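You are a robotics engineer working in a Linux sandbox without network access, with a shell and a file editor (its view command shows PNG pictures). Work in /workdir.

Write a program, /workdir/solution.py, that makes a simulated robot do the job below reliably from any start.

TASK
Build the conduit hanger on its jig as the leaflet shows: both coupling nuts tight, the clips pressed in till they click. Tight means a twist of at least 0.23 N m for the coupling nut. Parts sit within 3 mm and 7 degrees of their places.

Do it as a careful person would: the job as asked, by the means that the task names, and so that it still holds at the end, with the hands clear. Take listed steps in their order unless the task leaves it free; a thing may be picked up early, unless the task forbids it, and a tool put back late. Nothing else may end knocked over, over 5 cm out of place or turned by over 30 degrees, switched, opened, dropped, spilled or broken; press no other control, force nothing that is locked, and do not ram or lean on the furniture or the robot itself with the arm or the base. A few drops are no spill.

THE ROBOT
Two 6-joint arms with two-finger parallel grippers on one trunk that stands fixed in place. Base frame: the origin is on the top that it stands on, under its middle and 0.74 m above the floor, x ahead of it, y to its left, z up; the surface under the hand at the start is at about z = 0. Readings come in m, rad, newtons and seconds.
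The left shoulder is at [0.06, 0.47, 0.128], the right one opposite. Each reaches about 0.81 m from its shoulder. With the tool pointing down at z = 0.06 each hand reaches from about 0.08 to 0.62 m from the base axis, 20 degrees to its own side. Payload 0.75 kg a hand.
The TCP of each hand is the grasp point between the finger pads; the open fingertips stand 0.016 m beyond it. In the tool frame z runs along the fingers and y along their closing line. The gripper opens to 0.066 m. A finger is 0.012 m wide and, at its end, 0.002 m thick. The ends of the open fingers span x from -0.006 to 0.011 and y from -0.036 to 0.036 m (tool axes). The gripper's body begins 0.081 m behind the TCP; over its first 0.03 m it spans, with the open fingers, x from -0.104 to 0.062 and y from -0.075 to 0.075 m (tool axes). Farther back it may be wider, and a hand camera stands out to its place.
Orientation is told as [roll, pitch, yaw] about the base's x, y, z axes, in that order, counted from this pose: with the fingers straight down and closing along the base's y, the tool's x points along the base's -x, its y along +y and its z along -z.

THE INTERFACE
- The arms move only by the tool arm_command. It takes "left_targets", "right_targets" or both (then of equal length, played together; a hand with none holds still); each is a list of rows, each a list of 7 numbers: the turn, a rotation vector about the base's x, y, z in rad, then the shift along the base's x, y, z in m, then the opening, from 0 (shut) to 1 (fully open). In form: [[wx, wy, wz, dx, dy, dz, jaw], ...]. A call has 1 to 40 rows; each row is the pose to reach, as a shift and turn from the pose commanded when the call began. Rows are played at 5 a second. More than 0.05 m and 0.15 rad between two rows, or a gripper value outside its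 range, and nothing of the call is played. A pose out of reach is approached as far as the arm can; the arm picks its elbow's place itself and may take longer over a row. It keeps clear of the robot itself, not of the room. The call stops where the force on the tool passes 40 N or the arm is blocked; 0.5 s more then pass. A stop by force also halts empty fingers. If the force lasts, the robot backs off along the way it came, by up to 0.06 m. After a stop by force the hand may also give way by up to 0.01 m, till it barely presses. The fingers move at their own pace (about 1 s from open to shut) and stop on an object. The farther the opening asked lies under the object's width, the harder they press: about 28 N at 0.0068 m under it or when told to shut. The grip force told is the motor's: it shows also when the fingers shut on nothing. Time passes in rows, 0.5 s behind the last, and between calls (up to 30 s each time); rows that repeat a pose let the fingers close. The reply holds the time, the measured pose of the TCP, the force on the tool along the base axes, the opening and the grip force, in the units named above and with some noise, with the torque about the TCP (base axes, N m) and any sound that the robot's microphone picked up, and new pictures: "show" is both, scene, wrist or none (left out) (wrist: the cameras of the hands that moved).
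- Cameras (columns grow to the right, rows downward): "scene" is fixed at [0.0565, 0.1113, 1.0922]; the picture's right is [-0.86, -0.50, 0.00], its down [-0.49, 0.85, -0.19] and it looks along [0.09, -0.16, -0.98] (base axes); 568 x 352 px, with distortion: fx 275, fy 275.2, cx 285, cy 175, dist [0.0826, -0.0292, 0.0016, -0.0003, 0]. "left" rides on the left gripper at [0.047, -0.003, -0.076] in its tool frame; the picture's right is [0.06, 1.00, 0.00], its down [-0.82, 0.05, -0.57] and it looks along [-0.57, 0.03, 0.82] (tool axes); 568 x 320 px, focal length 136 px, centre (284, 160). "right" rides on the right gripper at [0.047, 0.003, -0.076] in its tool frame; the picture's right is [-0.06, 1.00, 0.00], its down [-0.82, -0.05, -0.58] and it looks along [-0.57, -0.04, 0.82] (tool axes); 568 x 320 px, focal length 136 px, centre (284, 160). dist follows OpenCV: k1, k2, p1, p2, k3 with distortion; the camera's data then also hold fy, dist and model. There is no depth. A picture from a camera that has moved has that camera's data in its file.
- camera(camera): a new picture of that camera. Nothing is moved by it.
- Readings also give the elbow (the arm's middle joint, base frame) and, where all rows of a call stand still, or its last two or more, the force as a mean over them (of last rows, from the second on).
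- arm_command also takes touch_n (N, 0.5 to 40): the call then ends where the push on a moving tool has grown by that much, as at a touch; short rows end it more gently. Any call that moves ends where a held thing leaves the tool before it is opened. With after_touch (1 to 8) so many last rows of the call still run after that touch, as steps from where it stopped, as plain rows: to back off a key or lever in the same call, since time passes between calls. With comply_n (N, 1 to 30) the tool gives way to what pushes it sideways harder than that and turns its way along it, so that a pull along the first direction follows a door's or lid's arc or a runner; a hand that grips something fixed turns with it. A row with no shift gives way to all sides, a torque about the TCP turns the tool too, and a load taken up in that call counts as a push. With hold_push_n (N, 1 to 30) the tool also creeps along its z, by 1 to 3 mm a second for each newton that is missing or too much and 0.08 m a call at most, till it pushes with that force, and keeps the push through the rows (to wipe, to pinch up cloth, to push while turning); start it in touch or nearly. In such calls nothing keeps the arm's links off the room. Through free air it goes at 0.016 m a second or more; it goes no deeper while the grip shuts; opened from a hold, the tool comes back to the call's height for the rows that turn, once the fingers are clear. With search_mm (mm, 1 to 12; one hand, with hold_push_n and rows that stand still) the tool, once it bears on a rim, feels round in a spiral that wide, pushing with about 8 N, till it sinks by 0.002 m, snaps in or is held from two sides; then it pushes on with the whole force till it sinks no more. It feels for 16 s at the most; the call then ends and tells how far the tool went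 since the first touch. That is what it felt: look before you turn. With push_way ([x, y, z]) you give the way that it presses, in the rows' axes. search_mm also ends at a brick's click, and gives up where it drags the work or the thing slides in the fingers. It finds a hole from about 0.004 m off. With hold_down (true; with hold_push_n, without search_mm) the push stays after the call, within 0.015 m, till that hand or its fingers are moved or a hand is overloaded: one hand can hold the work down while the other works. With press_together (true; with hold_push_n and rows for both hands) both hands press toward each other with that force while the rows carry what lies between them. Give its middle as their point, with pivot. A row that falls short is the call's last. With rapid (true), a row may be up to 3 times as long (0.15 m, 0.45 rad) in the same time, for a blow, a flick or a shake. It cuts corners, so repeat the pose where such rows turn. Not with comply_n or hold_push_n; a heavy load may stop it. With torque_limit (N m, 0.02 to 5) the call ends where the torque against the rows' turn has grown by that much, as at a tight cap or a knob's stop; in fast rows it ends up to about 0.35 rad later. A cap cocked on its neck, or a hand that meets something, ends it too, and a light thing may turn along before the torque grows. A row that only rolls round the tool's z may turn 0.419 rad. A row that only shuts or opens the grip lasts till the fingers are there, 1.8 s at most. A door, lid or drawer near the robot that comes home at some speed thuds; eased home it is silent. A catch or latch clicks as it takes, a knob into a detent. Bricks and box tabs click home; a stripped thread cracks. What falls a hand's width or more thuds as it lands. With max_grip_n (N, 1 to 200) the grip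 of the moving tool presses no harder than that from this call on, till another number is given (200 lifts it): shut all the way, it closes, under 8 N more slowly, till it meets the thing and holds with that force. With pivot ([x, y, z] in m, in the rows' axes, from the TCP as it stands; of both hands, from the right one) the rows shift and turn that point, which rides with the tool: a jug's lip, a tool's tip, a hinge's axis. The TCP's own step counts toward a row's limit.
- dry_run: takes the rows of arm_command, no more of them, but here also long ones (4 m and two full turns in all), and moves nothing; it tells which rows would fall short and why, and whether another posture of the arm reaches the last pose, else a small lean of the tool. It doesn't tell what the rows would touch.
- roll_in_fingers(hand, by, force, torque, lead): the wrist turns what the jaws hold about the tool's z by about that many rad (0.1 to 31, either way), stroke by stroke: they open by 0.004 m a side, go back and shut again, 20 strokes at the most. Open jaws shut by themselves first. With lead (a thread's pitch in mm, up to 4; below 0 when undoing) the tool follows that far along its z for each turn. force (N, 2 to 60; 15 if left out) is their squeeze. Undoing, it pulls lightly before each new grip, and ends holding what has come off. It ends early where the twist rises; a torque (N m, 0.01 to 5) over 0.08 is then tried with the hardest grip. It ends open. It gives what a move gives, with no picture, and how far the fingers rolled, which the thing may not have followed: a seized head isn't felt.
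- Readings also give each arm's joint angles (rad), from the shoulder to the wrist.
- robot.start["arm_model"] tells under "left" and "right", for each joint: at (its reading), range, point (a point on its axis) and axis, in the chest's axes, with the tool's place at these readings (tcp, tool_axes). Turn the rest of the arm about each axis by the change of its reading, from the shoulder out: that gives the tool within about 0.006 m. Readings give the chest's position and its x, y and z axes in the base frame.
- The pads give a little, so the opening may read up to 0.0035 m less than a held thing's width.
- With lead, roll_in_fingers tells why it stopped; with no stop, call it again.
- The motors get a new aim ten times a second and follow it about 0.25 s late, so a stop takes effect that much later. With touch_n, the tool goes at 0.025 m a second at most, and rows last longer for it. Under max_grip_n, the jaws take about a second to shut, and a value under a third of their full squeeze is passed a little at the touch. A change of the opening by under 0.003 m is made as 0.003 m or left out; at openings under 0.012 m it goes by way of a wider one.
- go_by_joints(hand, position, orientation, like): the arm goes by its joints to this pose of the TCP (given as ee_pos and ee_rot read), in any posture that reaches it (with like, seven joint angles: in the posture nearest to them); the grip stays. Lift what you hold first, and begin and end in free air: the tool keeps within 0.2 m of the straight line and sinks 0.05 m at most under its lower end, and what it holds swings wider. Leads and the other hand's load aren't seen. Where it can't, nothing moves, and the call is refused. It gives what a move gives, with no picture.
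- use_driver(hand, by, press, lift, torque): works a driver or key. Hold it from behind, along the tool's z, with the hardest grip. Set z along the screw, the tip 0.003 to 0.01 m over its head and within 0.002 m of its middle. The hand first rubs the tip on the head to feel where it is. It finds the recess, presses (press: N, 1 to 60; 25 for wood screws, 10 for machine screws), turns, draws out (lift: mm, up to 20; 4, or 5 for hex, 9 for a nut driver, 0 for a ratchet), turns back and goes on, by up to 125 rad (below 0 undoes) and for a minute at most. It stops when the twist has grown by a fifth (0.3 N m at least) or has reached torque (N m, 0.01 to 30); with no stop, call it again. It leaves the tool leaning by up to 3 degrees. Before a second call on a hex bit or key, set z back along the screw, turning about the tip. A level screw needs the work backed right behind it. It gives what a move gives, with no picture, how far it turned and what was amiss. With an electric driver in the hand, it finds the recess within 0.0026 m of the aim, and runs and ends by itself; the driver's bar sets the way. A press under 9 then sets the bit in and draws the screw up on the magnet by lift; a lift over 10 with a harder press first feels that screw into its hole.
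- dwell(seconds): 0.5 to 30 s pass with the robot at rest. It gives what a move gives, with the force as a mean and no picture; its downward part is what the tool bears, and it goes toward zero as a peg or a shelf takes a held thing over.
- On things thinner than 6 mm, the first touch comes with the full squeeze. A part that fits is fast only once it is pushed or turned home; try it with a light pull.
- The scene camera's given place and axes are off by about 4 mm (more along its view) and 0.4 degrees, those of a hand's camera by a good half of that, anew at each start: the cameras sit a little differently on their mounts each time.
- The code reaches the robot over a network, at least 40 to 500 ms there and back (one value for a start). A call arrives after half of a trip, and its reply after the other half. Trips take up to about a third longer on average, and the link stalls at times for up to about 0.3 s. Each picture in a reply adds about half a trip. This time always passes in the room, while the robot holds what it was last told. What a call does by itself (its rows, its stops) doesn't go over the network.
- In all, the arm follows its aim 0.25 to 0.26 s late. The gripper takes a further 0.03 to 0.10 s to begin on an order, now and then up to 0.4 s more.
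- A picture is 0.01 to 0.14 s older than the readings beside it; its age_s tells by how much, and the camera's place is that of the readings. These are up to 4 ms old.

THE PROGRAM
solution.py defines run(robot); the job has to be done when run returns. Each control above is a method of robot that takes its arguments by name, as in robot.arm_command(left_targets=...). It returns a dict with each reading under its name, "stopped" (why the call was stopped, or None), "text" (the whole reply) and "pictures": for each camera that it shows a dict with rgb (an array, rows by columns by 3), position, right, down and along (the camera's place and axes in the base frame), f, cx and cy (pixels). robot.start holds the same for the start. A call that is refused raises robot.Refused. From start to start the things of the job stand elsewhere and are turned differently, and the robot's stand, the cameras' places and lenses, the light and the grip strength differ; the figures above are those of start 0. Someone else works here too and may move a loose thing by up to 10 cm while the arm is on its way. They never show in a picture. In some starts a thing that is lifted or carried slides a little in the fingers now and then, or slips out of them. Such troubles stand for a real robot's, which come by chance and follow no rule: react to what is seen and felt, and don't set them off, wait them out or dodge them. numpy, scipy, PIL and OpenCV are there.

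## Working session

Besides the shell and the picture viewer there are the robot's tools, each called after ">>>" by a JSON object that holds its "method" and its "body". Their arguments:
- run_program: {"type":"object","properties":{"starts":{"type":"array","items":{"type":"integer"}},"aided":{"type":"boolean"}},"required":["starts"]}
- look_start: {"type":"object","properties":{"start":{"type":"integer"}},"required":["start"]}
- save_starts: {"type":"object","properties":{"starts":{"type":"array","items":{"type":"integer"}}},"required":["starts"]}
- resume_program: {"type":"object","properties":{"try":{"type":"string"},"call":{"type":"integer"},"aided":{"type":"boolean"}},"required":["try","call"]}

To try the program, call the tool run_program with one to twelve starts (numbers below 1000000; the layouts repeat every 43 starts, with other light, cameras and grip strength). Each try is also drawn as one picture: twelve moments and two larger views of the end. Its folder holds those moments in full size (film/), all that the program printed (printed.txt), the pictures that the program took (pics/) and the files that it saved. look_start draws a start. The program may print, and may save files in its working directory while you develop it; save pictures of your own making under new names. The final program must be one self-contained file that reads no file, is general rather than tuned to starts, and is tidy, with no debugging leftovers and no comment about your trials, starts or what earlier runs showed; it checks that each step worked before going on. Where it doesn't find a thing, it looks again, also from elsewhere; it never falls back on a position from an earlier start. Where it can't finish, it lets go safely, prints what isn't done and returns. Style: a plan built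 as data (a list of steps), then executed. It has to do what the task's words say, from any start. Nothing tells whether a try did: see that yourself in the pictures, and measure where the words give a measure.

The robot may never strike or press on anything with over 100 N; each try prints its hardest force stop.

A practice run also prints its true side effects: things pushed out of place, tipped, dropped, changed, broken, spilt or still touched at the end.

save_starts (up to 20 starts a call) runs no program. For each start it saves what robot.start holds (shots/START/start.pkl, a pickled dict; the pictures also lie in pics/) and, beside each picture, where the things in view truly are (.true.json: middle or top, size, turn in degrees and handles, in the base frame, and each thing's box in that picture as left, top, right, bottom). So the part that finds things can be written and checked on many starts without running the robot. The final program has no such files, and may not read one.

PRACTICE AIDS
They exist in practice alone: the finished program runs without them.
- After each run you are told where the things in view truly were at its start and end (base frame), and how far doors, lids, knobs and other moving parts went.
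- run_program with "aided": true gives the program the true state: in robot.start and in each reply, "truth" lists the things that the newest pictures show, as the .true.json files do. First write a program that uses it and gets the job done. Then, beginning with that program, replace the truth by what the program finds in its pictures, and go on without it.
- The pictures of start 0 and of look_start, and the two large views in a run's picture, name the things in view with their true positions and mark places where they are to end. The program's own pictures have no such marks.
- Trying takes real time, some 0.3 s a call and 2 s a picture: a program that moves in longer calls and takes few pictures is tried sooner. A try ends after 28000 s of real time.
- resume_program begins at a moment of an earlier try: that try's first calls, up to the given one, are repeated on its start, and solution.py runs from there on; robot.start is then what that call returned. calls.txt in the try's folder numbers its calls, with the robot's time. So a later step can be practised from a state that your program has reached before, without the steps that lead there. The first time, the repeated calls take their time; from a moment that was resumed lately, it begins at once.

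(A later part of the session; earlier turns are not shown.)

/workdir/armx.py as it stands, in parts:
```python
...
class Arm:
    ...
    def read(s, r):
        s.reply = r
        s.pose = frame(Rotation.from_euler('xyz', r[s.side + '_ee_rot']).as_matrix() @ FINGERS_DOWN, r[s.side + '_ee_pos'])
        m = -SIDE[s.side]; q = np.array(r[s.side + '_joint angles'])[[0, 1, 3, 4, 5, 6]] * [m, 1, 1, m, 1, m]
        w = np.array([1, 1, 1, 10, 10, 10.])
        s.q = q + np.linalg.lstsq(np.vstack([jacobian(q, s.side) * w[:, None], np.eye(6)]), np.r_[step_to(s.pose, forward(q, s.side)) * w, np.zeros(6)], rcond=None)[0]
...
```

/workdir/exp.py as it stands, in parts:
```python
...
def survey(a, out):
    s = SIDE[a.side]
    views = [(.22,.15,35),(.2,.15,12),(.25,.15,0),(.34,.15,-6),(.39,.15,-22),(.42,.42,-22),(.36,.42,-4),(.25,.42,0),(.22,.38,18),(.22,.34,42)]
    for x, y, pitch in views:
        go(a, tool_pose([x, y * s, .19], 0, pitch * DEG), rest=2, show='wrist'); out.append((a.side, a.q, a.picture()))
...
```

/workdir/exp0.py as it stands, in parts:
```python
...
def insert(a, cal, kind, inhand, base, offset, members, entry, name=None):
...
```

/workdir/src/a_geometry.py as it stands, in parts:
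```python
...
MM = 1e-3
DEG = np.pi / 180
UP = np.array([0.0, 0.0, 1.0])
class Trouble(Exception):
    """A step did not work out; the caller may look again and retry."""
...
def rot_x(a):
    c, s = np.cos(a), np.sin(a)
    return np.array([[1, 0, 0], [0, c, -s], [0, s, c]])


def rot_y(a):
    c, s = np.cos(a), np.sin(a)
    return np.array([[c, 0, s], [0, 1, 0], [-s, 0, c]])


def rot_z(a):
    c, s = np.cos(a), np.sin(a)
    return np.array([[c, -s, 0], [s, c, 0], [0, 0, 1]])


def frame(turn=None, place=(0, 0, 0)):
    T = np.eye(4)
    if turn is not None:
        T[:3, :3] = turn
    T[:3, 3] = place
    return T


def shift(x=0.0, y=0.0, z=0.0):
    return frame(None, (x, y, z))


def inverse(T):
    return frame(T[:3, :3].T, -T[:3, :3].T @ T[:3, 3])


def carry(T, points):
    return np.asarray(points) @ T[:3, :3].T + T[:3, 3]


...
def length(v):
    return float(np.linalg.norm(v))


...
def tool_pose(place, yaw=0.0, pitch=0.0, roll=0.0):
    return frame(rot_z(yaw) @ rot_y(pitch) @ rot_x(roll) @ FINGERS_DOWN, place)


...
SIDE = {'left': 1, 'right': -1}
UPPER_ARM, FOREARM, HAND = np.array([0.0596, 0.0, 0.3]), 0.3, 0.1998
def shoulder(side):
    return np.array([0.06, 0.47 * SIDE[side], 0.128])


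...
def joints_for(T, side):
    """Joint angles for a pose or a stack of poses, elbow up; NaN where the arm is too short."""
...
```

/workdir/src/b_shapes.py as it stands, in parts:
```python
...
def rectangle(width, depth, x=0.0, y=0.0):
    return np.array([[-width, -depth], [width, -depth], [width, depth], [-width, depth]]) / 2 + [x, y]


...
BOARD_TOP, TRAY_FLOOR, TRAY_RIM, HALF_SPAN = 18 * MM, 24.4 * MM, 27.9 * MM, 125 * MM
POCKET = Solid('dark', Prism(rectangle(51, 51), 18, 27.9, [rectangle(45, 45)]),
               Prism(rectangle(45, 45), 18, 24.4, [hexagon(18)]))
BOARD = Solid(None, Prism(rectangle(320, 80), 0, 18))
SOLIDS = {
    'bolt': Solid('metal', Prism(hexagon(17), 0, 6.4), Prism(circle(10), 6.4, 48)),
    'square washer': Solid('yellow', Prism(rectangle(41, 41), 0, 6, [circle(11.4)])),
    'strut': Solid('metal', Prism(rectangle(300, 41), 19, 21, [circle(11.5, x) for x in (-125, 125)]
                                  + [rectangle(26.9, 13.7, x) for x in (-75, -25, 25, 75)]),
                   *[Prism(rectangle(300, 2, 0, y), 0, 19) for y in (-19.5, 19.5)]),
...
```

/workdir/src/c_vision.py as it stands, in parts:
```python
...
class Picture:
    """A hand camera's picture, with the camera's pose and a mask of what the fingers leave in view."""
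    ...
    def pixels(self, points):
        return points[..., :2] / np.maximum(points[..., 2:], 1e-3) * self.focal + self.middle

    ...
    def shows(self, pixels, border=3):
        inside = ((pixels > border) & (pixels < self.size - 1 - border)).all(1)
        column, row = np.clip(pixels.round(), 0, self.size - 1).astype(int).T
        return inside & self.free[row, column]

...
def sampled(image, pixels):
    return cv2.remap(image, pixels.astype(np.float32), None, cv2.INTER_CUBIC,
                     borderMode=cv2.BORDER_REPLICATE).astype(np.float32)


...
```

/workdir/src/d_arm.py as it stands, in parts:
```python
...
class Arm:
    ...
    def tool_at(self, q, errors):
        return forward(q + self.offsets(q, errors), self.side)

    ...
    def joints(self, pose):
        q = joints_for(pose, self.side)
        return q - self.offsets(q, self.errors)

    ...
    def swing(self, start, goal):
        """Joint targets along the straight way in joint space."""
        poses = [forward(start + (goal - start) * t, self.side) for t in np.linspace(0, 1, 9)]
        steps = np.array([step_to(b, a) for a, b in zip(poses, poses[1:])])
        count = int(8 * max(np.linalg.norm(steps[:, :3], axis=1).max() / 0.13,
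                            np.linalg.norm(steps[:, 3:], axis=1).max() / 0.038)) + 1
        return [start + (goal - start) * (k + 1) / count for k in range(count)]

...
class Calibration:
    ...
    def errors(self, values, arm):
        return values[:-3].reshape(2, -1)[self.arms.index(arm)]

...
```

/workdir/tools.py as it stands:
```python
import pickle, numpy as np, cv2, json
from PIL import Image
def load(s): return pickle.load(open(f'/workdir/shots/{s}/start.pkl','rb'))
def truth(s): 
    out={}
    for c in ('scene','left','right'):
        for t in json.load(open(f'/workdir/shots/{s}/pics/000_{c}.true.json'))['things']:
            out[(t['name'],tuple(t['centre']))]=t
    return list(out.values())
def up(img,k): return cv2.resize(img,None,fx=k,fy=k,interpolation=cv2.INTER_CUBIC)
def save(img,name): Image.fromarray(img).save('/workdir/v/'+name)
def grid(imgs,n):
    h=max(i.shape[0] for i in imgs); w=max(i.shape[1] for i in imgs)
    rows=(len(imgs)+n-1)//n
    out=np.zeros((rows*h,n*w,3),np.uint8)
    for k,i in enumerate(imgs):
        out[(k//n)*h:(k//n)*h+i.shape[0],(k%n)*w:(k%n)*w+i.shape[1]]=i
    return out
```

```bash
cd /workdir && cat > t13.py <<'E'
from dev import *
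G,E=pickle.load(open('bd.pkl','rb')); sh=shoulder('left')
def seg(p,a,b):
    d=b-a; t=np.clip(((p-a)*d).sum(-1)/(d*d).sum(-1),0,1); return np.linalg.norm(p-a-t[...,None]*d,axis=-1)
B0=np.array([[0,0.03,0,.012],[0,.04,-.05,.03],[.04,0,-.095,.03],[-.08,0,-.115,.03],[0,.045,-.105,.03],[0,0,-.16,.045]])
def cyl(B,c,r,h):
    a=np.hypot(B[...,0]-c[...,0],B[...,1]-c[...,1])-r; b=B[...,2]-h
    return np.hypot(np.maximum(a,0),np.maximum(b,0))+np.minimum(np.maximum(a,b),0)
def clear(x,D,all=False):
    T,q,P,jaw=D; b=x[:24].reshape(6,4); b=np.vstack([b,b[[0,1,4]]*[1,-1,1,1]]); bb=np.repeat(b[None,:,:3],len(T),0); bb[:,[0,1,6,7],1]-=np.array([1,1,-1,-1])*.033*(1-jaw[:,None])
    B=np.einsum('nij,nkj->nki',T[:,:3,:3],bb)+T[:,None,:3,3]; r=x[24:]
    d=np.stack([cyl(B,sh+[r[6],0,0],r[0],r[3]),cyl(B,sh,r[4],r[5]),seg(B,sh,P[:,2][:,None])-r[1],np.hypot(B[...,0],B[...,1])-r[2]],2)-b[:,3,None]
    return d if all else d.reshape(len(d),-1).min(1)
best=None
for init in ([.11,.05,.03,.03,.06,.15,0],[.1,.04,.03,.08,.07,.18,0],[.13,.04,.03,.02,.08,.12,0]):
    x0=np.r_[B0.ravel(),init]
    w=np.ones(31)*.15; w[[9,13,21]]=10; w[24:]=.01
    f=lambda x:np.r_[clear(x,E)+.002,np.minimum(clear(x,G),0)*.7,(x-x0)*w]
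    r=least_squares(f,x0,loss='soft_l1',f_scale=.003); print(r.cost)
    if best is None or r.cost<best.cost: best=r
x=best.x
print((x[:24].reshape(6,4)*1e3).round(),x[24:]*1e3)
print('edge',np.percentile(clear(x,E)*1e3,[0,1,5,25,50,75,95,99,100])); print('good',np.percentile(clear(x,G)*1e3,[0,1,5]))
d=clear(x,E,True); print(np.bincount(d.reshape(len(d),-1).argmin(1),minlength=36).reshape(9,4).T)
E
python t13.py
```

```text
0.006780602590462773
0.00483840188427242
0.004417244048223152
[[  -0.   28.   50.  -57.]
 [   2.   39.   -5.  -12.]
 [  37.   -0.  -90.   -9.]
 [ -69.    0. -124.    6.]
 [   2.   41.  -76.    1.]
 [ -16.    0. -141.   17.]] [168.49  79.37  77.24  37.89 137.06 115.89   2.63]
edge [-20.11 -15.28 -10.77  -3.72  -0.92   2.18   8.71  13.23  16.32]
good [-15.59  -4.53  -0.62]
[[ 3 37  0  2  0  0  1 32  0]
 [ 3 51 11 30 88  5  4 61 84]
 [ 0 10  0  3  6  0  0 11  8]
 [ 1  9  0  1  0  0  1 19  1]]
```

```bash
cd /workdir && cat > src/e_grips.py <<'E'


# ---------------------------------------------------------------- the hand and its grips

TIP, PAD_MIDDLE, PAD_HALF = 17.7 * MM, 3.4 * MM, 5.9 * MM
SPARE_GAP, BACK_OFF = 14 * MM, 45 * MM
PITCHES = np.radians([0, 15, -15, 30, -30, 37, -37, 45, -45, 53, -53])


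def spread_over(*ranges):
    """A grid of points from (first, last, count) ranges."""
    return np.array(list(itertools.product(*(np.linspace(*r) for r in ranges))))


def finger_points():
    """Points on both shut fingers, which taper toward their tips."""
    points = np.vstack([spread_over((-2.5 - 16 * t, 9.2 + 13 * t, 3), (6 * t, 2 + 22 * t, 2), (17.7 - 63 * t, 0, 1))
                        for t in (0, 0.1, 0.2, 0.35, 0.5, 0.7, 1)]) * MM + [0, 1e-6, 0]
    return np.vstack([points, points * [1, -1, 1]])


FINGERS = finger_points()
PALM = np.vstack([spread_over((-24, 30, 4), (-66, 66, 8), (-50, 0, 1)),
                  spread_over((-45, 64, 6), (-75, 75, 8), (-81, 0, 1)),
                  spread_over((-109, -65, 3), (-45, 45, 6), (-98, 0, 1)),
                  spread_over((-109, 64, 2), (-45, 45, 5), (-120, -150, 2)),
                  spread_over((-45, 45, 2), (-75, 75, 2), (-110, -140, 2)),
                  spread_over((-50, 50, 2), (-45, 45, 3), (-175, -245, 3))]) * MM
HAND_BALLS = np.array([[0, 39, -5, 23], [0, -39, -5, 23], [37, 0, -90, 26], [-69, 0, -124, 41], [0, 41, -76, 36],
                       [0, -41, -76, 36], [-16, 0, -141, 52]]) * MM


def placed(tools, points):
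    """Tool-frame points for a stack of tool poses."""
    return points @ tools[:, :3, :3].transpose(0, 2, 1) + tools[:, None, :3, 3]


def open_fingers(gaps):
    return FINGERS + np.sign(FINGERS) * [0, 0.5, 0] * np.reshape(gaps, (-1, 1, 1))


def turns_about_z(count):
    return [rot_z(2 * np.pi * k / count) for k in range(count)]


class Kind:
    """A sort of part: how it can rest on a level top, which turns leave it the same, and how it can be gripped.

    A pinch is (index of the rest, turn of the closing line in degrees, then in mm: width, height of the fingertips,
    offset from the part's middle, and last a cost). Each gives a grip at every pitch of the hand.
    """

    def __init__(self, name, rests, turns, pinches, either_way_up=False, steepest=46, threaded=False):
        self.name, self.solid, self.threaded = name, SOLIDS[name], threaded
        self.rests = [self.resting(turn) for turn in rests]
        flips = [np.eye(3), rot_x(np.pi)] if either_way_up else [np.eye(3)]
        middle = shift(*self.solid.centre)
        self.twins = np.array([middle @ frame(turn @ flip) @ inverse(middle)
                               for turn in turns_about_z(turns) for flip in flips])
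        grips = [(inverse(self.rests[rest]) @ frame(rot_z(turn * DEG)) @ self.grip(low * MM, offset * MM, pitch, yaw),
                  width * MM, cost) for rest, turn, width, low, offset, cost in pinches
                 for pitch in PITCHES for yaw in (0, np.pi)]
        if threaded:
            grips.append((tool_pose([0, 0, 16 * MM + TIP], np.pi / 2), 17 * MM, 0.0))
        self.grips, self.widths, self.costs = (np.array(column) for column in zip(*grips))
        self.finishing = -self.grips[:, 2, 2] > np.cos(steepest * DEG)
        if threaded:
            self.finishing[:-1] = False
        self.skin = self.solid.points[self.solid.rank < 150 / len(self.solid.points)]

    def resting(self, turn):
        place = -turn @ self.solid.centre
        return frame(turn, [place[0], place[1], -(self.solid.corners @ turn.T)[:, 2].min()])

    @staticmethod
    def grip(low, offset, pitch, yaw):
        """The tool's pose with the lower corner of its fingertips at this height, closing along y."""
        turn = tool_pose([0, 0, 0], yaw, pitch)
        corner = PAD_MIDDLE - PAD_HALF * np.clip(pitch / (30 * DEG), -1, 1)
        lowest = carry(turn, [[PAD_MIDDLE + way * PAD_HALF, 0, TIP] for way in (1, -1)])[:, 2].min()
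        return shift(offset - carry(turn, [corner, 0, TIP])[0], 0, low - lowest) @ turn


def clip_kind(name, radius, middle):
    offset = middle - SOLIDS[name].centre[2] / MM
    return Kind(name, [np.eye(3), rot_y(np.pi / 2) @ rot_z(np.pi / 2), rot_y(np.pi / 2), rot_x(np.pi)], 2,
                [(0, 0, 22, 10.7, 0, 0.0), (0, 90, 2 * radius, middle - 7, 0, 0.3), (1, 0, 2 * radius, 4, offset, 0.0),
                 (1, 0, 2 * radius, 11, offset, 0.5), (2, 0, 22, 8, -6, 0.3), (3, 90, 2 * radius, 3, 0, 0.3)])


KINDS = {kind.name: kind for kind in (
    Kind('bolt', [np.eye(3), rot_y(94.8 * DEG)], 6, [(0, 0, 10, 27, 0, 0.0), (0, 30, 10, 27, 0, 0.0),
                                                     (1, 0, 10, 1.5, 6, 0.3)]),
    Kind('square washer', [np.eye(3)], 4, [(0, 0, 41, 1.5, 0, 0.0)], either_way_up=True),
    Kind('strut', [np.eye(3)], 2, [(0, 0, 41, 7, 0, 0.0)]),
    Kind('saddle washer', [np.eye(3), rot_y(np.pi / 2), rot_x(np.pi), rot_x(np.pi / 2)], 2,
         [(0, 0, 52, 5, 0, 0.0), (0, 90, 40, 11.8, 0, 0.3), (1, 0, 52, 18, 0, 0.3), (2, 0, 52, 2, 0, 0.3),
          (3, 90, 40, 36, 0, 0.5)]),
    Kind('coupling nut', [np.eye(3), rot_y(np.pi / 2)], 6, [(0, 90, 17, 14, 0, 0.0), (1, 0, 19.6, 2, 0, 0.0)],
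         either_way_up=True, threaded=True),
    clip_kind('small clip', 15.5, 28), clip_kind('large clip', 19, 31.5))}
E
cat > src/f_bench.py <<'E'


# ---------------------------------------------------------------- what stands on the table

CELL, MAP_CORNER, MAP_SHAPE = 2 * MM, np.array([-0.3, -0.85]), (600, 850)
LEAFLET_WIDTH, LEAFLET_DEPTH, LEAFLET_HEIGHT = 0.42, 0.193, 0.265
CLUTTER_HEIGHT = 15 * MM


def cells(points):
    index = ((points[..., :2] - MAP_CORNER) / CELL + 0.5).astype(int)
    return index[..., 0].clip(0, MAP_SHAPE[0] - 1), index[..., 1].clip(0, MAP_SHAPE[1] - 1)


def widened(image, radius):
    size = 2 * round(radius / CELL) + 1
    return cv2.dilate(image, cv2.getStructuringElement(cv2.MORPH_ELLIPSE, (size, size)))


def footprint(points):
    """A map of the points' convex hull."""
    mask = np.zeros(MAP_SHAPE, np.uint8)
    cv2.fillConvexPoly(mask, cv2.convexHull(np.stack(cells(points)[::-1], 1).astype(np.int32)), 1)
    return mask > 0


class Part:
    def __init__(self, kind, pose):
        self.kind, self.pose, self.fitted, self.studied = kind, pose, False, False

    @property
    def middle(self):
        return carry(self.pose, self.kind.solid.centre)

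    @property
    def item(self):
        return self.kind.solid, self.pose


class Relief:
    """Height maps of the obstacles, widened by little, more and much."""

    def __init__(self, bench, without=None):
        heights = np.zeros(MAP_SHAPE, np.float32)
        for solid, pose in bench.items(without) + bench.board():
            for prism in solid.prisms:
                corners = carry(pose, np.vstack(prism.rings))
                mask = footprint(corners)
                heights[mask] = np.maximum(heights[mask], corners[:, 2].max())
        self.tight, self.roomy, self.wide = (np.maximum(widened(heights, r * MM), bench.tall) for r in (2, 8, 16))
        self.doubtful = np.maximum(self.roomy, bench.clutter * np.float32(CLUTTER_HEIGHT))

    @staticmethod
    def room(points, heights):
        return (points[..., 2] - heights[cells(points)]).min(-1)

    def cost(self, tools, gaps):
        """For tool poses: nothing in the open, more near obstacles, infinite where the hand would touch."""
        fingers, palm = placed(tools, open_fingers(gaps)), placed(tools, PALM)
        cost = (0.5 * (self.room(fingers, self.roomy) < 0.7 * MM) + 0.5 * (self.room(palm, self.wide) < 14 * MM)
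                + 1.0 * (self.room(fingers, self.doubtful) < 0.7 * MM) + 1.0 * (self.room(palm, self.doubtful) < 8 * MM))
        return np.where((self.room(fingers, self.tight) > 0.7 * MM) & (self.room(palm, self.roomy) > 6 * MM), cost, np.inf)


class Bench:
    """What is known of the table: the jig, the parts, the leaflet and where other things lie."""

    def __init__(self):
        self.jig, self.parts, self.leaflet = None, [], None
        self.tall, self.clutter = np.zeros(MAP_SHAPE, np.float32), np.zeros(MAP_SHAPE, bool)

    def board(self):
        return [] if self.jig is None else [(BOARD, self.jig)]

    def pockets(self):
        return [] if self.jig is None else [(POCKET, self.jig @ shift(x)) for x in (-HALF_SPAN, HALF_SPAN)]

    def items(self, without=None):
        return self.pockets() + [part.item for part in self.parts if part is not without]

    def stand_leaflet(self, pose):
        """The leaflet stands like a tent, with its ridge along the y of its pose."""
        places = np.moveaxis(np.indices(MAP_SHAPE), 0, -1) * CELL + MAP_CORNER
        across, along = np.moveaxis(abs((places - pose[:2, 3]) @ pose[:2, :2]), -1, 0)
        heights = LEAFLET_HEIGHT * (1 - across / (LEAFLET_DEPTH / 2)) * (along < LEAFLET_WIDTH / 2)
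        self.leaflet, self.tall = pose, widened(heights.clip(0).astype(np.float32), 14 * MM)

    def free_spots(self, part, relief, count=9):
        """Bare places to put a part down: its own, if bare, and some spread over the middle of the table."""
        taken = (relief.tight > 0) | self.clutter
        distance = ndimage.distance_transform_edt(~taken) * CELL
        spots = spread_over((0.16, 0.46, 16), (-0.34, 0.34, 35))
        merit, chosen = np.minimum(distance[cells(spots)], 0.07) - 0.06 * abs(spots[:, 1]), [part.middle[:2]]
        for _ in range(count):
            chosen.append(spots[merit.argmax()])
            merit[np.linalg.norm(spots - chosen[-1], axis=1) < 0.09] = -1
        return chosen


# ---------------------------------------------------------------- which postures the arms can take

def body_room(side, tools, q):
    """The hand's distance from the arm's foot, its upper arm and the trunk, less what the robot keeps clear."""
    balls, start = placed(tools, HAND_BALLS[:, :3]), shoulder(side)
    lean = q[:, 1] + np.arctan2(UPPER_ARM[0], UPPER_ARM[2])
    upper = np.stack([np.sin(lean) * np.cos(q[:, 0]), np.sin(lean) * np.sin(q[:, 0]), np.cos(lean)], 1)[:, None]
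    along = ((balls - start) * upper).sum(2, keepdims=True).clip(0, length(UPPER_ARM))
    out = np.linalg.norm((balls - start)[..., :2], axis=2)
    rooms = [np.hypot((out - radius).clip(0), (balls[..., 2] - top).clip(0)) for radius, top in ((0.133, 0.003), (0.102, 0.081))]
    rooms += [np.linalg.norm(balls - start - along * upper, axis=2) - 0.044, np.linalg.norm(balls[..., :2], axis=2) - 0.042]
    return (np.min(rooms, 0) - HAND_BALLS[:, 3]).min(1)


def posture_cost(arm, tools):
    """For tool poses: nothing at ease, more near a limit of the arm, infinite beyond it."""
    q = joints_for(tools, arm.side) - arm.errors[:6]
    inward = -SIDE[arm.side] * q[:, 0]
    with np.errstate(invalid='ignore'):
        margins = np.array([(1.335 - inward) / 0.08, (inward + 1.12) / 0.08, (1.18 - q[:, 1]) / 0.1, (q[:, 2] - 0.5) / 0.4,
                            (3.0 - q[:, 2]) / 0.1, (2.6 - abs(q[:, 3])) / 0.6, (q[:, 4] - 0.3) / 0.3, (2.15 - q[:, 4]) / 0.15,
                            (2.93 - abs(q[:, 5])) / 0.3, (body_room(arm.side, tools, q) - 5 * MM) / (20 * MM),
                            (SIDE[arm.side] * tools[:, 1, 3] + 0.3) / 0.01])
        return np.where((margins > 0).all(0), 1.5 * ((1 - margins).clip(0) ** 2).sum(0), np.inf)


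def clear_way(arm, relief, postures):
    """Whether the hand and what it holds pass freely along straight joint moves through these postures."""
    q = np.array([step for a, b in zip(postures, postures[1:])
                  for step in np.linspace(a, b, 3 + int(abs(b - a) @ [40, 40, 30, 14, 14, 8]))])
    tools = np.array([arm.tool_at(each, arm.errors) for each in q])
    ends = np.minimum(*(np.linalg.norm(tools[:, :2, 3] - tools[k, :2, 3], axis=1) + 0.1 * abs(q - q[k])[:, 3:].sum(1)
                        for k in (0, -1)))
    away = ends > 8 * MM
    hand = open_fingers(max(arm.gap, arm.opening))[0]
    if arm.held:
        hand = np.vstack([hand, carry(arm.grasp, arm.held.kind.skin)])
    hand = placed(tools[away], np.vstack([hand, PALM]))
    floor = np.maximum(relief.wide, CLUTTER_HEIGHT)
    return (relief.room(hand, floor) > 8 * MM).all() and (body_room(arm.side, tools[away], q[away]) > 5 * MM).all()


def route(arm, relief, goal):
    """Joint targets that lead to a pose: straight if that is free, else lifted, else by way of the open middle."""
    start, end = arm.pose, arm.joints(goal)
    for detour, height in itertools.product((None, 0.3, 0.12), (0, 0.02, 0.04, 0.06, 0.09, 0.12, 0.16, 0.2)):
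        level = min(start[2, 3], goal[2, 3]) + height
        postures = [arm.q] + [lifted(arm, pose, level - pose[2, 3]) for pose in (start, goal)] + [end]
        if detour:
            middle = arm.joints(tool_pose([0.31, detour * SIDE[arm.side], max(level, 0.14)]))
            postures.insert(2, np.r_[middle[:5], (arm.q[5] + end[5]) / 2])
        if clear_way(arm, relief, postures):
            return [q for a, b in zip(postures, postures[1:]) if abs(b - a).max() > 5e-3
                    for q in arm.swing(a, b) + [b]][:-1] or [end]
    raise Trouble('no free way for the %s arm' % arm.side)


def lifted(arm, pose, rise):
    """The posture for a pose raised straight up, or as nearly so as the arm allows."""
    inward = (np.array([0.3, 0.25 * SIDE[arm.side], 0]) - pose[:3, 3]) * [1, 1, 0]
    rise = max(rise, 0)
    poses = np.array([shift(*(UP * rise * up + inward / length(inward) * rise * across)) @ pose
                      for up in (1, 0.6, 0.3) for across in (0, 0.3, 0.6)])
    usable = np.isfinite(posture_cost(arm, poses))
    return arm.joints(poses[usable.argmax()] if usable.any() else pose)


# ---------------------------------------------------------------- how to get a part to its place

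REGRIP_COST = 3.0


class Choices:
    """For a part at one of several equal poses: the cost of each grip by each arm, and the tool's pose for it."""

    def __init__(self, arms, kind, poses, relief, usable=True, headroom=20 * MM):
        tools = (np.array(poses)[:, None, None] @ kind.twins[:, None] @ kind.grips).reshape(-1, len(kind.grips), 4, 4)
        level = (tools[..., 2, 2] < -np.cos(62 * DEG)) & (abs(tools[..., 2, 1]) < np.sin(24 * DEG)) & usable
        costs = np.full((len(arms), *level.shape), np.inf)
        gaps = np.broadcast_to(kind.widths + SPARE_GAP, level.shape)[level]
        near = tools[level]
        back, above = near @ shift(z=-BACK_OFF), shift(z=headroom) @ near
        reach = np.array([np.max([posture_cost(arm, each) for each in (near, back, above)], 0) for arm in arms])
        some = np.isfinite(reach).any(0)
        reach[:, some] += np.max([relief.cost(near[some] @ shift(z=-share * BACK_OFF), gaps[some])
                                  for share in (0, 0.4, 1)], 0)
        costs[:, level] = reach + 1.2 * (1 + near[:, 2, 2]) + 6 * near[:, 2, 1] ** 2
        self.costs, self.best = costs.min(1) + kind.costs / 2, costs.argmin(1)
        self.tools = tools[self.best, np.arange(len(kind.grips))]


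class Transfer:
    """One pick and place: the arm, the grip's width, and the part's and tool's poses at both ends."""

    def __init__(self, arm, kind, grip, first, last, final):
        self.arm, self.width, self.final = arm, kind.widths[grip], final
        self.grasp = inverse(kind.grips[grip])
        self.source, self.target = first @ self.grasp, last @ self.grasp


def stages(arms, bench, part, relief):
    """The ways to put a part down between two grips."""
    kind, taken = part.kind, np.maximum(relief.wide, bench.clutter)
    for spot, rest in itertools.product(bench.free_spots(part, relief), kind.rests[:2]):
        period = 2 * np.pi / sum(abs((rest @ twin @ inverse(rest))[2, 2] - 1) < 1e-6 for twin in kind.twins)
        for yaw in np.arange(0, period - 0.01, np.pi / 6):
            pose = frame(rot_z(yaw), [*spot, 0]) @ rest
            if not taken[cells(carry(pose, kind.skin))].any():
                yield Choices(arms, kind, [pose], relief)


def next_transfer(arms, bench, part, goals, headroom, shunned=()):
    """The first pick and place of the cheapest sequence that brings a part to one of its goal poses."""
    kind, relief = part.kind, Relief(bench, part)
    start = Choices(arms, kind, [part.pose], relief)
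    for tool in shunned:
        start.costs += 4.0 * (abs(start.tools - tool)[..., :3, :3].max((-1, -2)) < 0.2)
    ends = [Choices(arms, kind, goals, relief, kind.finishing, headroom)]
    onward = np.zeros(1)
    if (start.costs + ends[0].costs).min() > REGRIP_COST:
        ends += stages(arms, bench, part, relief)
        costs, onward = np.array([end.costs for end in ends]), np.r_[0, np.full(len(ends) - 1, np.inf)]
        for _ in range(4):
            holding = (costs + onward[:, None, None]).min(0)
            onward[1:] = (costs[1:] + holding).min((1, 2)) + REGRIP_COST
    totals = start.costs + np.array([end.costs for end in ends]) + onward[:, None, None]
    end, arm, grip = np.unravel_index(totals.argmin(), totals.shape)
    if not np.isfinite(totals.min()):
        raise Trouble('no grip brings the %s to its place' % kind.name)
    transfer = Transfer(arms[arm], kind, grip, start.tools[arm, grip], ends[end].tools[arm, grip], end == 0)
    transfer.cost = totals.min()
    return transfer
E
cat > plan_test.py <<'E'
from dev import *
import time
NAMES={'hex bolt':'bolt','slotted strut':'strut','small conduit clip':'small clip','large conduit clip':'large clip'}
class FakeArm(Arm):
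    def __init__(s,side): s.side=side; s.errors=np.zeros(14); s.held=None; s.gap=s.opening=.066; s.q=joints_for(tool_pose([.27,.45*SIDE[side],.22]),side)
def true_parts(T):
    out=[]
    for t in T:
        n=NAMES.get(t['name'],t['name'])
        if n in KINDS:
            k=KINDS[n]; lying=t['tilt']>45; yaw=t['yaw']*DEG+(np.pi/2 if lying else 0)
            r=k.rests[1 if lying else 0]; out.append(Part(k,frame(rot_z(yaw),[*t['centre'][:2],max(0,t['centre'][2]-carry(r,k.solid.centre)[2]) if (lying or 'square' in n) else 0])@r))
    return out
def true_bench(s):
    T=truth(s); b=Bench(); b.parts=true_parts(T)
    for t in T:
        P=frame(rot_z(t['yaw']*DEG),t['centre'])
        if 'leaflet' in t['name']: b.stand_leaflet(P@frame(rot_z(np.pi/2)))
        if t['name'] in('spanner','clip holder'): b.clutter|=footprint(carry(P,np.c_[rectangle(*t['size'][:2]),np.zeros(4)]))
    return b
if __name__=='__main__':
    J=pickle.load(open('jigs.pkl','rb')); print(type(J),J[0] if 0 in J else None)
    print([ (t['name'],t['yaw'],t['tilt'],t['size']) for t in truth(3) if 'nut' in t['name']])
    print([len(true_parts(truth(s))) for s in range(43)])
    for k in KINDS.values(): print(k.name,len(k.grips),len(k.twins),len(k.skin))
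E
python plan_test.py
```

```text
<class 'dict'> (np.float64(0.2819999999999996), np.float64(0.04799999999999949), np.float64(-90.0))
[('coupling nut', -142.0, 90, [0.017, 0.02, 0.03]), ('coupling nut', -165.0, 90, [0.017, 0.02, 0.03])]
[13, 13, 13, 13, 13, 13, 13, 13, 13, 13, 13, 13, 13, 13, 13, 13, 13, 13, 13, 13, 13, 13, 13, 11, 13, 13, 13, 13, 13, 13, 13, 13, 13, 13, 13, 13, 13, 13, 13, 12, 12, 13, 13]
bolt 66 6 151
square washer 22 8 150
strut 22 2 150
saddle washer 110 2 149
coupling nut 45 12 151
small clip 132 2 151
large clip 132 2 151
```

```bash
cd /workdir && python - <<'E'
s=open('plan_test.py').read()
s=s[:s.index("if __name__")]+'''
ST=[('bolt',-125,18),('bolt',125,18),('square washer',-125,27.1),('square washer',125,27.1),('strut',0,30.4),('saddle washer',-125,40.8),('saddle washer',125,40.8),('coupling nut',-125,60),('coupling nut',125,60),('small clip',-75,42.4),('large clip',-25,42.4),('large clip',25,42.4),('small clip',75,42.4)]
if __name__=='__main__':
  J=pickle.load(open('jigs.pkl','rb')); tot=0
  for s in eval(sys.argv[1]):
    b=true_bench(s); b.jig=frame(rot_z(J[s][2]*DEG),[*J[s][:2],0]); arms=[FakeArm(x) for x in SIDE]; out=[]; t0=time.time()
    for name,x,z in ST:
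        goal=b.jig@shift(x*MM,0,z*MM); ps=[p for p in b.parts if p.kind.name==name and not p.fitted]
        if not ps: out.append('?'); continue
        p=min(ps,key=lambda p:length(p.middle-goal[:3,3])); txt=''
        for n in range(6):
            try: tr=next_transfer(arms,b,p,[goal]+([goal@frame(rot_z(a*DEG)) for a in (20,40)] if p.kind.threaded else []),.04)
            except Trouble as e: txt+='FAIL:%s(%.2f,%.2f)'%(name,*p.middle[:2]); break
            a=tr.arm; tot+=1; txt+=a.side[0].upper()+('%.0f'%tr.cost if n==0 else '')
            try:
                T=tr.source@inverse(tr.grasp); a.gap=a.opening=tr.width+SPARE_GAP; route(a,Relief(b),T@shift(z=-BACK_OFF)); a.q=a.joints(shift(z=.03)@T); a.held=p; a.grasp=tr.grasp; a.gap=a.opening=tr.width
                T=tr.target@inverse(tr.grasp); route(a,Relief(b,p),shift(z=.05 if tr.final else .03)@T); a.q=a.joints(T@shift(z=-BACK_OFF))
            except Trouble as e: txt+='!way'
            a.held=None; p.pose=tr.target
            if tr.final: break
        p.pose=goal; p.fitted=True; out.append(txt)
    print(s,' '.join(out),'%.0fs'%(time.time()-t0),flush=True)
  print(tot)
'''
open('plan_test.py','w').write(s)
E
(python plan_test.py 'range(0,22)' > o1.txt 2>&1 &) ; python plan_test.py 'range(22,43)' > o2.txt 2>&1; sleep 20; cat o1.txt o2.txt
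```

```text
0 L0 L0 L0 L0 L2 L0 L0 L7LL R4R R4L R6L R4L R4R 20s
1 L0 L0 L0 L0 L0 L0 L0 R4L R5R R5L R4L R4L R5R 15s
2 L0 L0 L0 L0 L0 L0 L0 R7LL R5R R4L R5L R4R R4R 17s
3 L0 L1 L0 L1 R0 L0 L1 R4L R4R R7RL R4R R5R R4R 17s
4 L0 L0 L0 L0 L0 L0 L0 L5L R5R R4L R5R R5R R4R 12s
5 L0 R0 L0 L3R R0 L0 R0 FAIL:coupling nut(0.04,-0.08) FAIL:coupling nut(0.02,-0.14) R3 R3 FAIL:large clip(0.02,-0.31) R4R 10s
6 R0 R0 L0 L1 R0 L0 L1 R4L R7RR R4R R5R FAIL:large clip(0.05,-0.32) R5R 16s
7 L0 L0 L0 L0 L0 L0 L0 L5L R5R L2 L6L FAIL:large clip(0.16,-0.34) R4R 24s
8 L0 L0 L0 L0 L0 L0 L0 L7LL R4R R5L R6L R4R R8RR 34s
9 L0 L2 L0 L0 L0 L0 L0 R7LL R5R R5L R5L R7LL R4R 32s
10 L0 L3R L0 R2 R0 L0 L3R R4L R4R R4R R5R R7RR R4R 29s
11 R0 L0 L0 L0 L0 L0 L0 FAIL:coupling nut(0.08,-0.05) R5R R4L R6L R4R R4!wayR 19s
12 R0 R1 L0 L1 R0 L0 L1 R5L FAIL:coupling nut(0.14,-0.36) R4L R4 R4R R8LR 20s
13 L0 R0 L0 L0 R0 L0 L4R R5L R4R R4L R4R R5R R7RR 22s
14 L0 L0 L0 L0 L0 L0 L0 L4L L7R R5L L5L R7LL R7RR 20s
15 L0 L0 L0 L0 FAIL:strut(0.12,-0.01) L0 L2 R7LL FAIL:coupling nut(0.09,-0.31) R4L R4L R4L R7RR 18s
16 L0 L1 L0 L1 L0 L0 L1 FAIL:coupling nut(0.34,-0.10) R7RR R7RL FAIL:large clip(0.06,-0.30) R4R R4R 19s
17 L0 L0 L0 L0 L0 FAIL:saddle washer(0.07,0.33) L0 R6L R7RR R5L L2 R4R R4R 18s
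18 L0 L0 L0 L2 L1 L0 L3R R6L FAIL:coupling nut(0.07,-0.13) R4L FAIL:large clip(0.08,-0.05) FAIL:large clip(0.12,-0.14) R4R 17s
19 L0 L0 L0 L0 L0 L2 L0 R4L R4L L5L R4L R4L FAIL:small clip(0.10,-0.15) 17s
20 L0 L0 L0 L0 L0 L0 L0 R4L R4L FAIL:small clip(0.14,0.03) R6L R4L R4R 18s
21 FAIL:bolt(0.05,0.34) L0 L0 L0 L0 L0 L0 R7LL R4R L4L R4L R7RL R7RL 22s
406
22 L0 L1 L0 L1 R0 L2 L1 L7LL FAIL:coupling nut(0.16,-0.36) R6L R4R R7RR R4R 21s
23 L0 ? L0 L1 R0 L0 L4R FAIL:coupling nut(0.15,-0.36) ? R5L R6R R4R R7RR 20s
24 L0 L0 L0 L0 L0 L0 L5L L7LL R5R R4L FAIL:large clip(0.44,-0.34) R4L R4R 18s
25 L0 L0 L0 L0 L0 L0 L0 R7LL R5R R4L L4 R4R R4R 16s
26 L0 L1 L0 L1 R0 L0 L1 R8LL R7RR R7LL R4R R4R R4R 17s
27 L0 L0 L0 L0 L3 L1 L0 L7LL R7RR R6L L6L R4L R4R 20s
28 L0 L0 L0 L0 L0 L0 L0 L8LL R4R R4L R4L R5L FAIL:small clip(0.12,-0.32) 23s
29 L0 L0 L0 L0 L0 L0 L1 R7LL R7RR L2 R4R R5R R4R 28s
30 L0 L0 L0 L0 L0 L0 L0 R7LL R4R R5L R6L R4R R4R 28s
31 L0 L1 L0 L0 R0 R0 L1 L4L R4R R4L R6R R4R R4R 20s
32 L0 L0 L0 L0 L0 L0 L0 L7LL R7RR R4L FAIL:large clip(0.35,0.12) R4R R4R 19s
33 L0 L0 L0 L2 L0 L0 L1 FAIL:coupling nut(0.09,-0.04) FAIL:coupling nut(0.18,-0.40) R4L FAIL:large clip(-0.02,-0.13) R8LL FAIL:small clip(0.02,-0.22) 19s
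34 L0 L0 L0 L0 L0 L0 L0 R7LL R4R R5L L6L R4R R4R 18s
35 L0 R0 L0 L0 R0 L0 L1 L4L R4R R7RL R6R R4R R7RR 21s
36 L0 R0 L0 L1 R2 L0 L1 R4L R7LR FAIL:small clip(0.04,-0.32) R5R FAIL:large clip(0.08,-0.20) R4R 17s
37 L0 L0 L0 L0 L0 L0 L0 R5L R4L L4L R7L R4L R7RL 23s
38 L0 R0 L0 L1 L0 L0 L1 R7RL FAIL:coupling nut(0.07,-0.27) R7RL R4R R4R R4R 20s
39 L0 ? L0 L0 L0 L0 L0 R7LL R4R R4L R4L R5L R4R 19s
40 L0 L0 L0 L0 L0 L1 L0 R5L FAIL:coupling nut(0.20,-0.39) FAIL:small clip(0.35,0.07) R7LL R7RR ? 17s
41 L0 L1 L0 L1 R0 L0 L1 R7LL R4R R7RR R3 R7RR R4R 23s
42 L0 L0 L0 L0 L0 L0 L1 FAIL:coupling nut(0.34,0.05) R5L R4L R4L R7RL R7RL 21s
394
```

```bash
cd /workdir && cat > t14.py <<'E'
from plan_test import *
import re
J=pickle.load(open('jigs.pkl','rb')); arms=[FakeArm(x) for x in SIDE]
for line in open('o1.txt').readlines()+open('o2.txt').readlines():
    for m in re.finditer(r'FAIL:([a-z ]+)\(([-.\d]+),([-.\d]+)\)',line):
        s=int(line.split()[0]); b=true_bench(s); b.jig=frame(rot_z(J[s][2]*DEG),[*J[s][:2],0]); c=np.array([float(m[2]),float(m[3])])
        p=min(b.parts,key=lambda p:length(p.middle[:2]-c)); 
        txt=''
        for yaw in range(0,180,15):
            Ts=np.array([frame(rot_z(yaw*DEG),[*p.middle[:2],0])@Kind.grip(.003,0,pt*DEG,y) for pt in range(-66,54,6) for y in (0,np.pi)])
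            cs=np.min([np.max([posture_cost(a,T) for T in (Ts,Ts@shift(z=-BACK_OFF),shift(z=.02)@Ts)],0) for a in arms],0); txt+='%2d '%np.isfinite(cs).sum()
        empty=Bench(); n=np.isfinite(Choices(arms,p.kind,[p.pose],Relief(empty)).costs).sum(); n2=np.isfinite(Choices(arms,p.kind,[p.pose],Relief(b,p)).costs).sum()
        print('%2d %-13s'%(s,m[1]),c,txt,'| own yaw %3.0f'%(np.degrees(np.arctan2(p.pose[1,2],p.pose[0,2]) if abs(p.pose[2,2])<.5 else np.arctan2(p.pose[1,0],p.pose[0,0]))%180),n,n2)
E
python t14.py
```

```text
 5 coupling nut  [ 0.04 -0.08]  0  0  0  0  0  0  0  0  3  7  9  8  | own yaw 123 2 0
 5 coupling nut  [ 0.02 -0.14]  9  7  3  0  0  0  0  0  1  7  8  9  | own yaw  94 0 0
 5 large clip    [ 0.02 -0.31]  0  0  0  0  0  0  0  0  0  0  0  0  | own yaw  49 0 0
 6 large clip    [ 0.05 -0.32]  0  0  0  0  0  0  0  0  0  0  0  0  | own yaw 125 0 0
 7 large clip    [ 0.16 -0.34]  0  7 14 10 10 14  5  0  0  0  0  0  | own yaw 150 0 0
11 coupling nut  [ 0.08 -0.05] 12 11  3  0  0  0  0  1  9 11 12 12  | own yaw  48 0 0
12 coupling nut  [ 0.14 -0.36]  0  0  0  0  0  0  0  0  0  0  0  0  | own yaw 165 0 0
15 strut         [ 0.12 -0.01] 16 15 15 15 13 10  0 11 14 15 16 16  | own yaw  95 2 2
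15 coupling nut  [ 0.09 -0.31]  0  0  0  9  8  0  0  1  0  0  0  0  | own yaw 169 0 0
16 coupling nut  [ 0.34 -0.1 ] 31 30 31 13 24 40 40 36 39 40 36 34  | own yaw 104 34 0
16 large clip    [ 0.06 -0.3 ]  0  0  0 10  2  0  0  0  0  0  0  0  | own yaw 166 0 0
17 saddle washer [0.07 0.33]  0  0  0  0  0  0  0  0  0  0  0  0  | own yaw  23 0 0
18 coupling nut  [ 0.07 -0.13] 13 13 11  7  1  0  0  4 10 13 13 13  | own yaw   0 14 8
18 large clip    [ 0.08 -0.05] 12 12 10  0  0  0  0  3  9 11 12 12  | own yaw  96 0 0
18 large clip    [ 0.12 -0.14] 19 19 18 17 13  2  4 16 18 18 19 19  | own yaw 166 28 1
19 small clip    [ 0.1  -0.15] 17 17 16 14  9  0  0 12 14 17 17 17  | own yaw  91 0 0
20 small clip    [0.14 0.03] 17 17 17 17 17 15  1 13 15 16 17 17  | own yaw 115 24 14
21 bolt          [0.05 0.34]  0  0  0  0  0  0  0  0  0  0  0  0  | own yaw   9 0 0
22 coupling nut  [ 0.16 -0.36]  0  0  0  9  5  0  0  0  0  0  0  0  | own yaw   6 0 0
23 coupling nut  [ 0.15 -0.36]  0  0  0  9  8  0  0  0  0  0  0  0  | own yaw  84 0 0
24 large clip    [ 0.44 -0.34] 32 12 18 36 38 40 40 40 40 40 39 37  | own yaw  32 23 0
28 small clip    [ 0.12 -0.32]  0  0  0 12  9  9  8  0  0  0  0  0  | own yaw 170 0 0
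32 large clip    [0.35 0.12] 34 37 38 40 40 38 40 40 21 10 31 32  | own yaw  86 72 0
33 coupling nut  [ 0.09 -0.04] 12 12 11  3  0  0  0  4  9 12 12 12  | own yaw  30 26 18
33 coupling nut  [ 0.18 -0.4 ]  0  0  8  0  0  0  0  0  0  0  0  0  | own yaw 140 0 0
33 large clip    [-0.02 -0.13]  4  2  0  0  0  0  0  0  0  1  3  5  | own yaw  81 0 0
33 small clip    [ 0.02 -0.22] 11  9  7  2  0  0  0  0  1  7 10 11  | own yaw  98 0 0
36 small clip    [ 0.04 -0.32]  0  0  0  0  0  0  0  0  0  0  0  0  | own yaw  14 0 0
36 large clip    [ 0.08 -0.2 ] 16 15 15 12  1  0  0  6 12 14 16 16  | own yaw  59 1 1
38 coupling nut  [ 0.07 -0.27] 17 17 15 13  3  0  0  1  3  7 15 17  | own yaw  66 0 0
40 coupling nut  [ 0.2  -0.39] 14 12 10 11 15  1  0  0  0  0  0  0  | own yaw 141 0 0
40 small clip    [0.35 0.07] 28 32 38 40 35 37 40 40 24 24 28 27  | own yaw  83 68 0
42 coupling nut  [0.34 0.05] 26 31 37 40 33 36 40 39 25 30 26 26  | own yaw  93 38 0
```

```bash
cd /workdir && cat > t15.py <<'E'
from dev import *
def ortho(pics,z=0,res=1.5e-3,x=(-.2,.7),y=(-.75,.75)):
    X,Y=np.meshgrid(np.arange(x[1],x[0],-res),np.arange(y[1],y[0],-res),indexing='ij'); P=np.c_[X.ravel(),Y.ravel(),np.full(X.size,z)]
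    best=np.full(len(P),np.inf); out=np.zeros((len(P),3),np.uint8)
    for p in pics:
        c=carry(inverse(p.pose),P); u=p.pixels(c); ok=p.shows(u)&(c[:,2]>.02); d=np.linalg.norm(c,axis=1); k=ok&(d<best); best[k]=d[k]
        out[k]=sampled(p.rgb,u.reshape(*X.shape,2)).reshape(-1,3)[k].clip(0,255)
    return out.reshape(*X.shape,3)
def pics(s):
    jig,L=pickle.load(open(f'runs/015_start{s}/survey.pkl','rb')); out=[]
    for side,q,d in L: p=Picture.__new__(Picture); p.__dict__=d; out.append(p)
    return jig,out
if __name__=='__main__': save(ortho(pics(5)[1]),'a.png')
E
python t15.py
```

```text
(no output)
```

View /workdir/v/a.png

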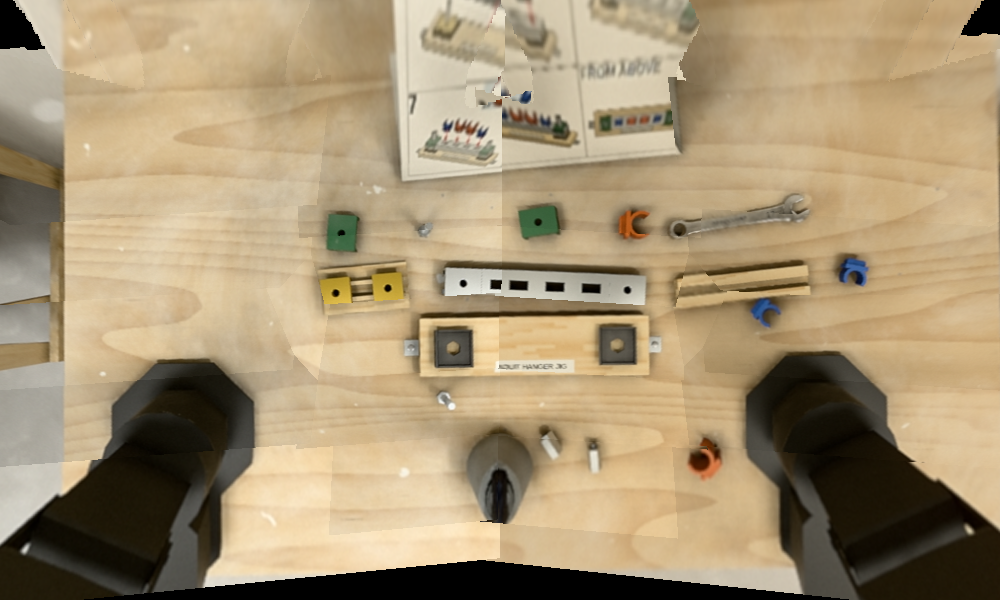

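```bash
cd /workdir && python - <<'E'
from dev import *
print({k:(v if k!='joints' else [(j['range']) for j in v]) for k,v in load(0)['arm_model']['left'].items()} if isinstance(load(0)['arm_model']['left'],dict) else load(0)['arm_model']['left'])
D=pickle.load(open('body.pkl','rb'))
R=np.array([[*(joints_for(T,h)*[-SIDE[h],1,1,1,1,1]),bad] for s,h,T,bad in D]); R=R[~np.isnan(R).any(1)]
for lo in np.arange(-1.25,1.25,.25):
    k=(R[:,1]>lo)&(R[:,1]<lo+.25)&(R[:,0]>1.2); ok=R[k&(R[:,6]==0),0]; bad=R[k&(R[:,6]==1),0]
    print(lo,np.sort(ok)[-3:].round(3),np.sort(bad)[:4].round(3), bad.max() if len(bad) else '', len(bad))
E
sed -i 's/def clear(x,D,all=False):/JAW=float(sys.argv[1])\ndef clear(x,D,all=False):/; s/\*\.033\*/*JAW*/' t13.py; python t13.py 0 | head -12
```

```text
{'at': [0.72571, 0.19967, 0.0, 1.34495, 0.00035, 1.61007, 0.72449], 'range': [[-3.05433, 3.05433], [-1.81514, 1.22173], [0.0, 0.0], [0.03491, 3.10669], [-3.05433, 3.05433], [-1.8326, 2.19911], [-3.05433, 3.05433]], 'point': [[0.06, 0.47, -0.048], [0.06, 0.47, 0.0], [0.06, 0.47, 0.0], [0.1482, 0.3918, 0.2823], [0.2977, 0.2591, 0.2875], [0.3725, 0.1928, 0.2902], [0.3715, 0.1937, 0.1854]], 'axis': [[0.0, 0.0, -1.0], [0.6636, 0.7481, 0.0], [0.0, 0.0, 0.0], [0.6636, 0.7481, 0.0], [-0.7478, 0.6634, -0.0263], [0.6636, 0.7481, -0.0003], [0.0098, -0.0084, 0.9999]], 'slides': [False, False, False, False, False, False, False], 'tcp': [0.3706, 0.1945, 0.0904], 'tool_axes': [[-1.0, 0.0004, 0.0091], [0.0004, 1.0, 0.0084], [-0.0091, 0.0084, -0.9999]]}
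-1.25 [1.22 1.22] [1.56] 1.5638471206117013 1
-1.0 [1.23 1.26 1.32] [1.34 1.37 1.37 1.39] 1.3863372886744827 4
-0.75 [1.27 1.34 1.35] [1.35 1.35 1.36 1.36] 1.685489371386372 22
-0.5 [1.34 1.35 1.35] [1.23 1.27 1.34 1.35] 1.7300394153076413 90
-0.25 [1.35 1.35 1.35] [1.34 1.34 1.35 1.36] 1.7067837852894119 95
0.0 [1.34 1.35 1.35] [1.29 1.29 1.35 1.35] 1.6484676286545374 97
0.25 [1.34 1.34 1.35] [1.24 1.35 1.35 1.36] 1.66736949958044 92
0.5 [1.34 1.34 1.34] [1.34 1.34 1.35 1.36] 1.601476078545571 48
0.75 [1.32 1.33 1.35] [1.35 1.37 1.37 1.39] 1.513347332520476 13
1.0 [1.22] [1.2  1.37 1.43] 1.4336331256215031 3
0.004062372204427949
0.00413009677950637
0.0036156677540324276
[[   3.   33.    7.   13.]
 [   1.   38.  -40.   30.]
 [  42.    0.  -88.   21.]
 [ -77.   -0. -123.   34.]
 [  -2.   62.  -91.   25.]
 [  -2.   -0. -156.   45.]] [145.59  44.22  43.31   1.69 105.63  88.    11.75]
edge [-19.21 -13.32  -9.1   -4.03  -1.18   1.46   6.94  11.27  14.67]
good [-13.19  -2.91  -0.61]
[[46  0  0  0  0  0 37  0  0]
```

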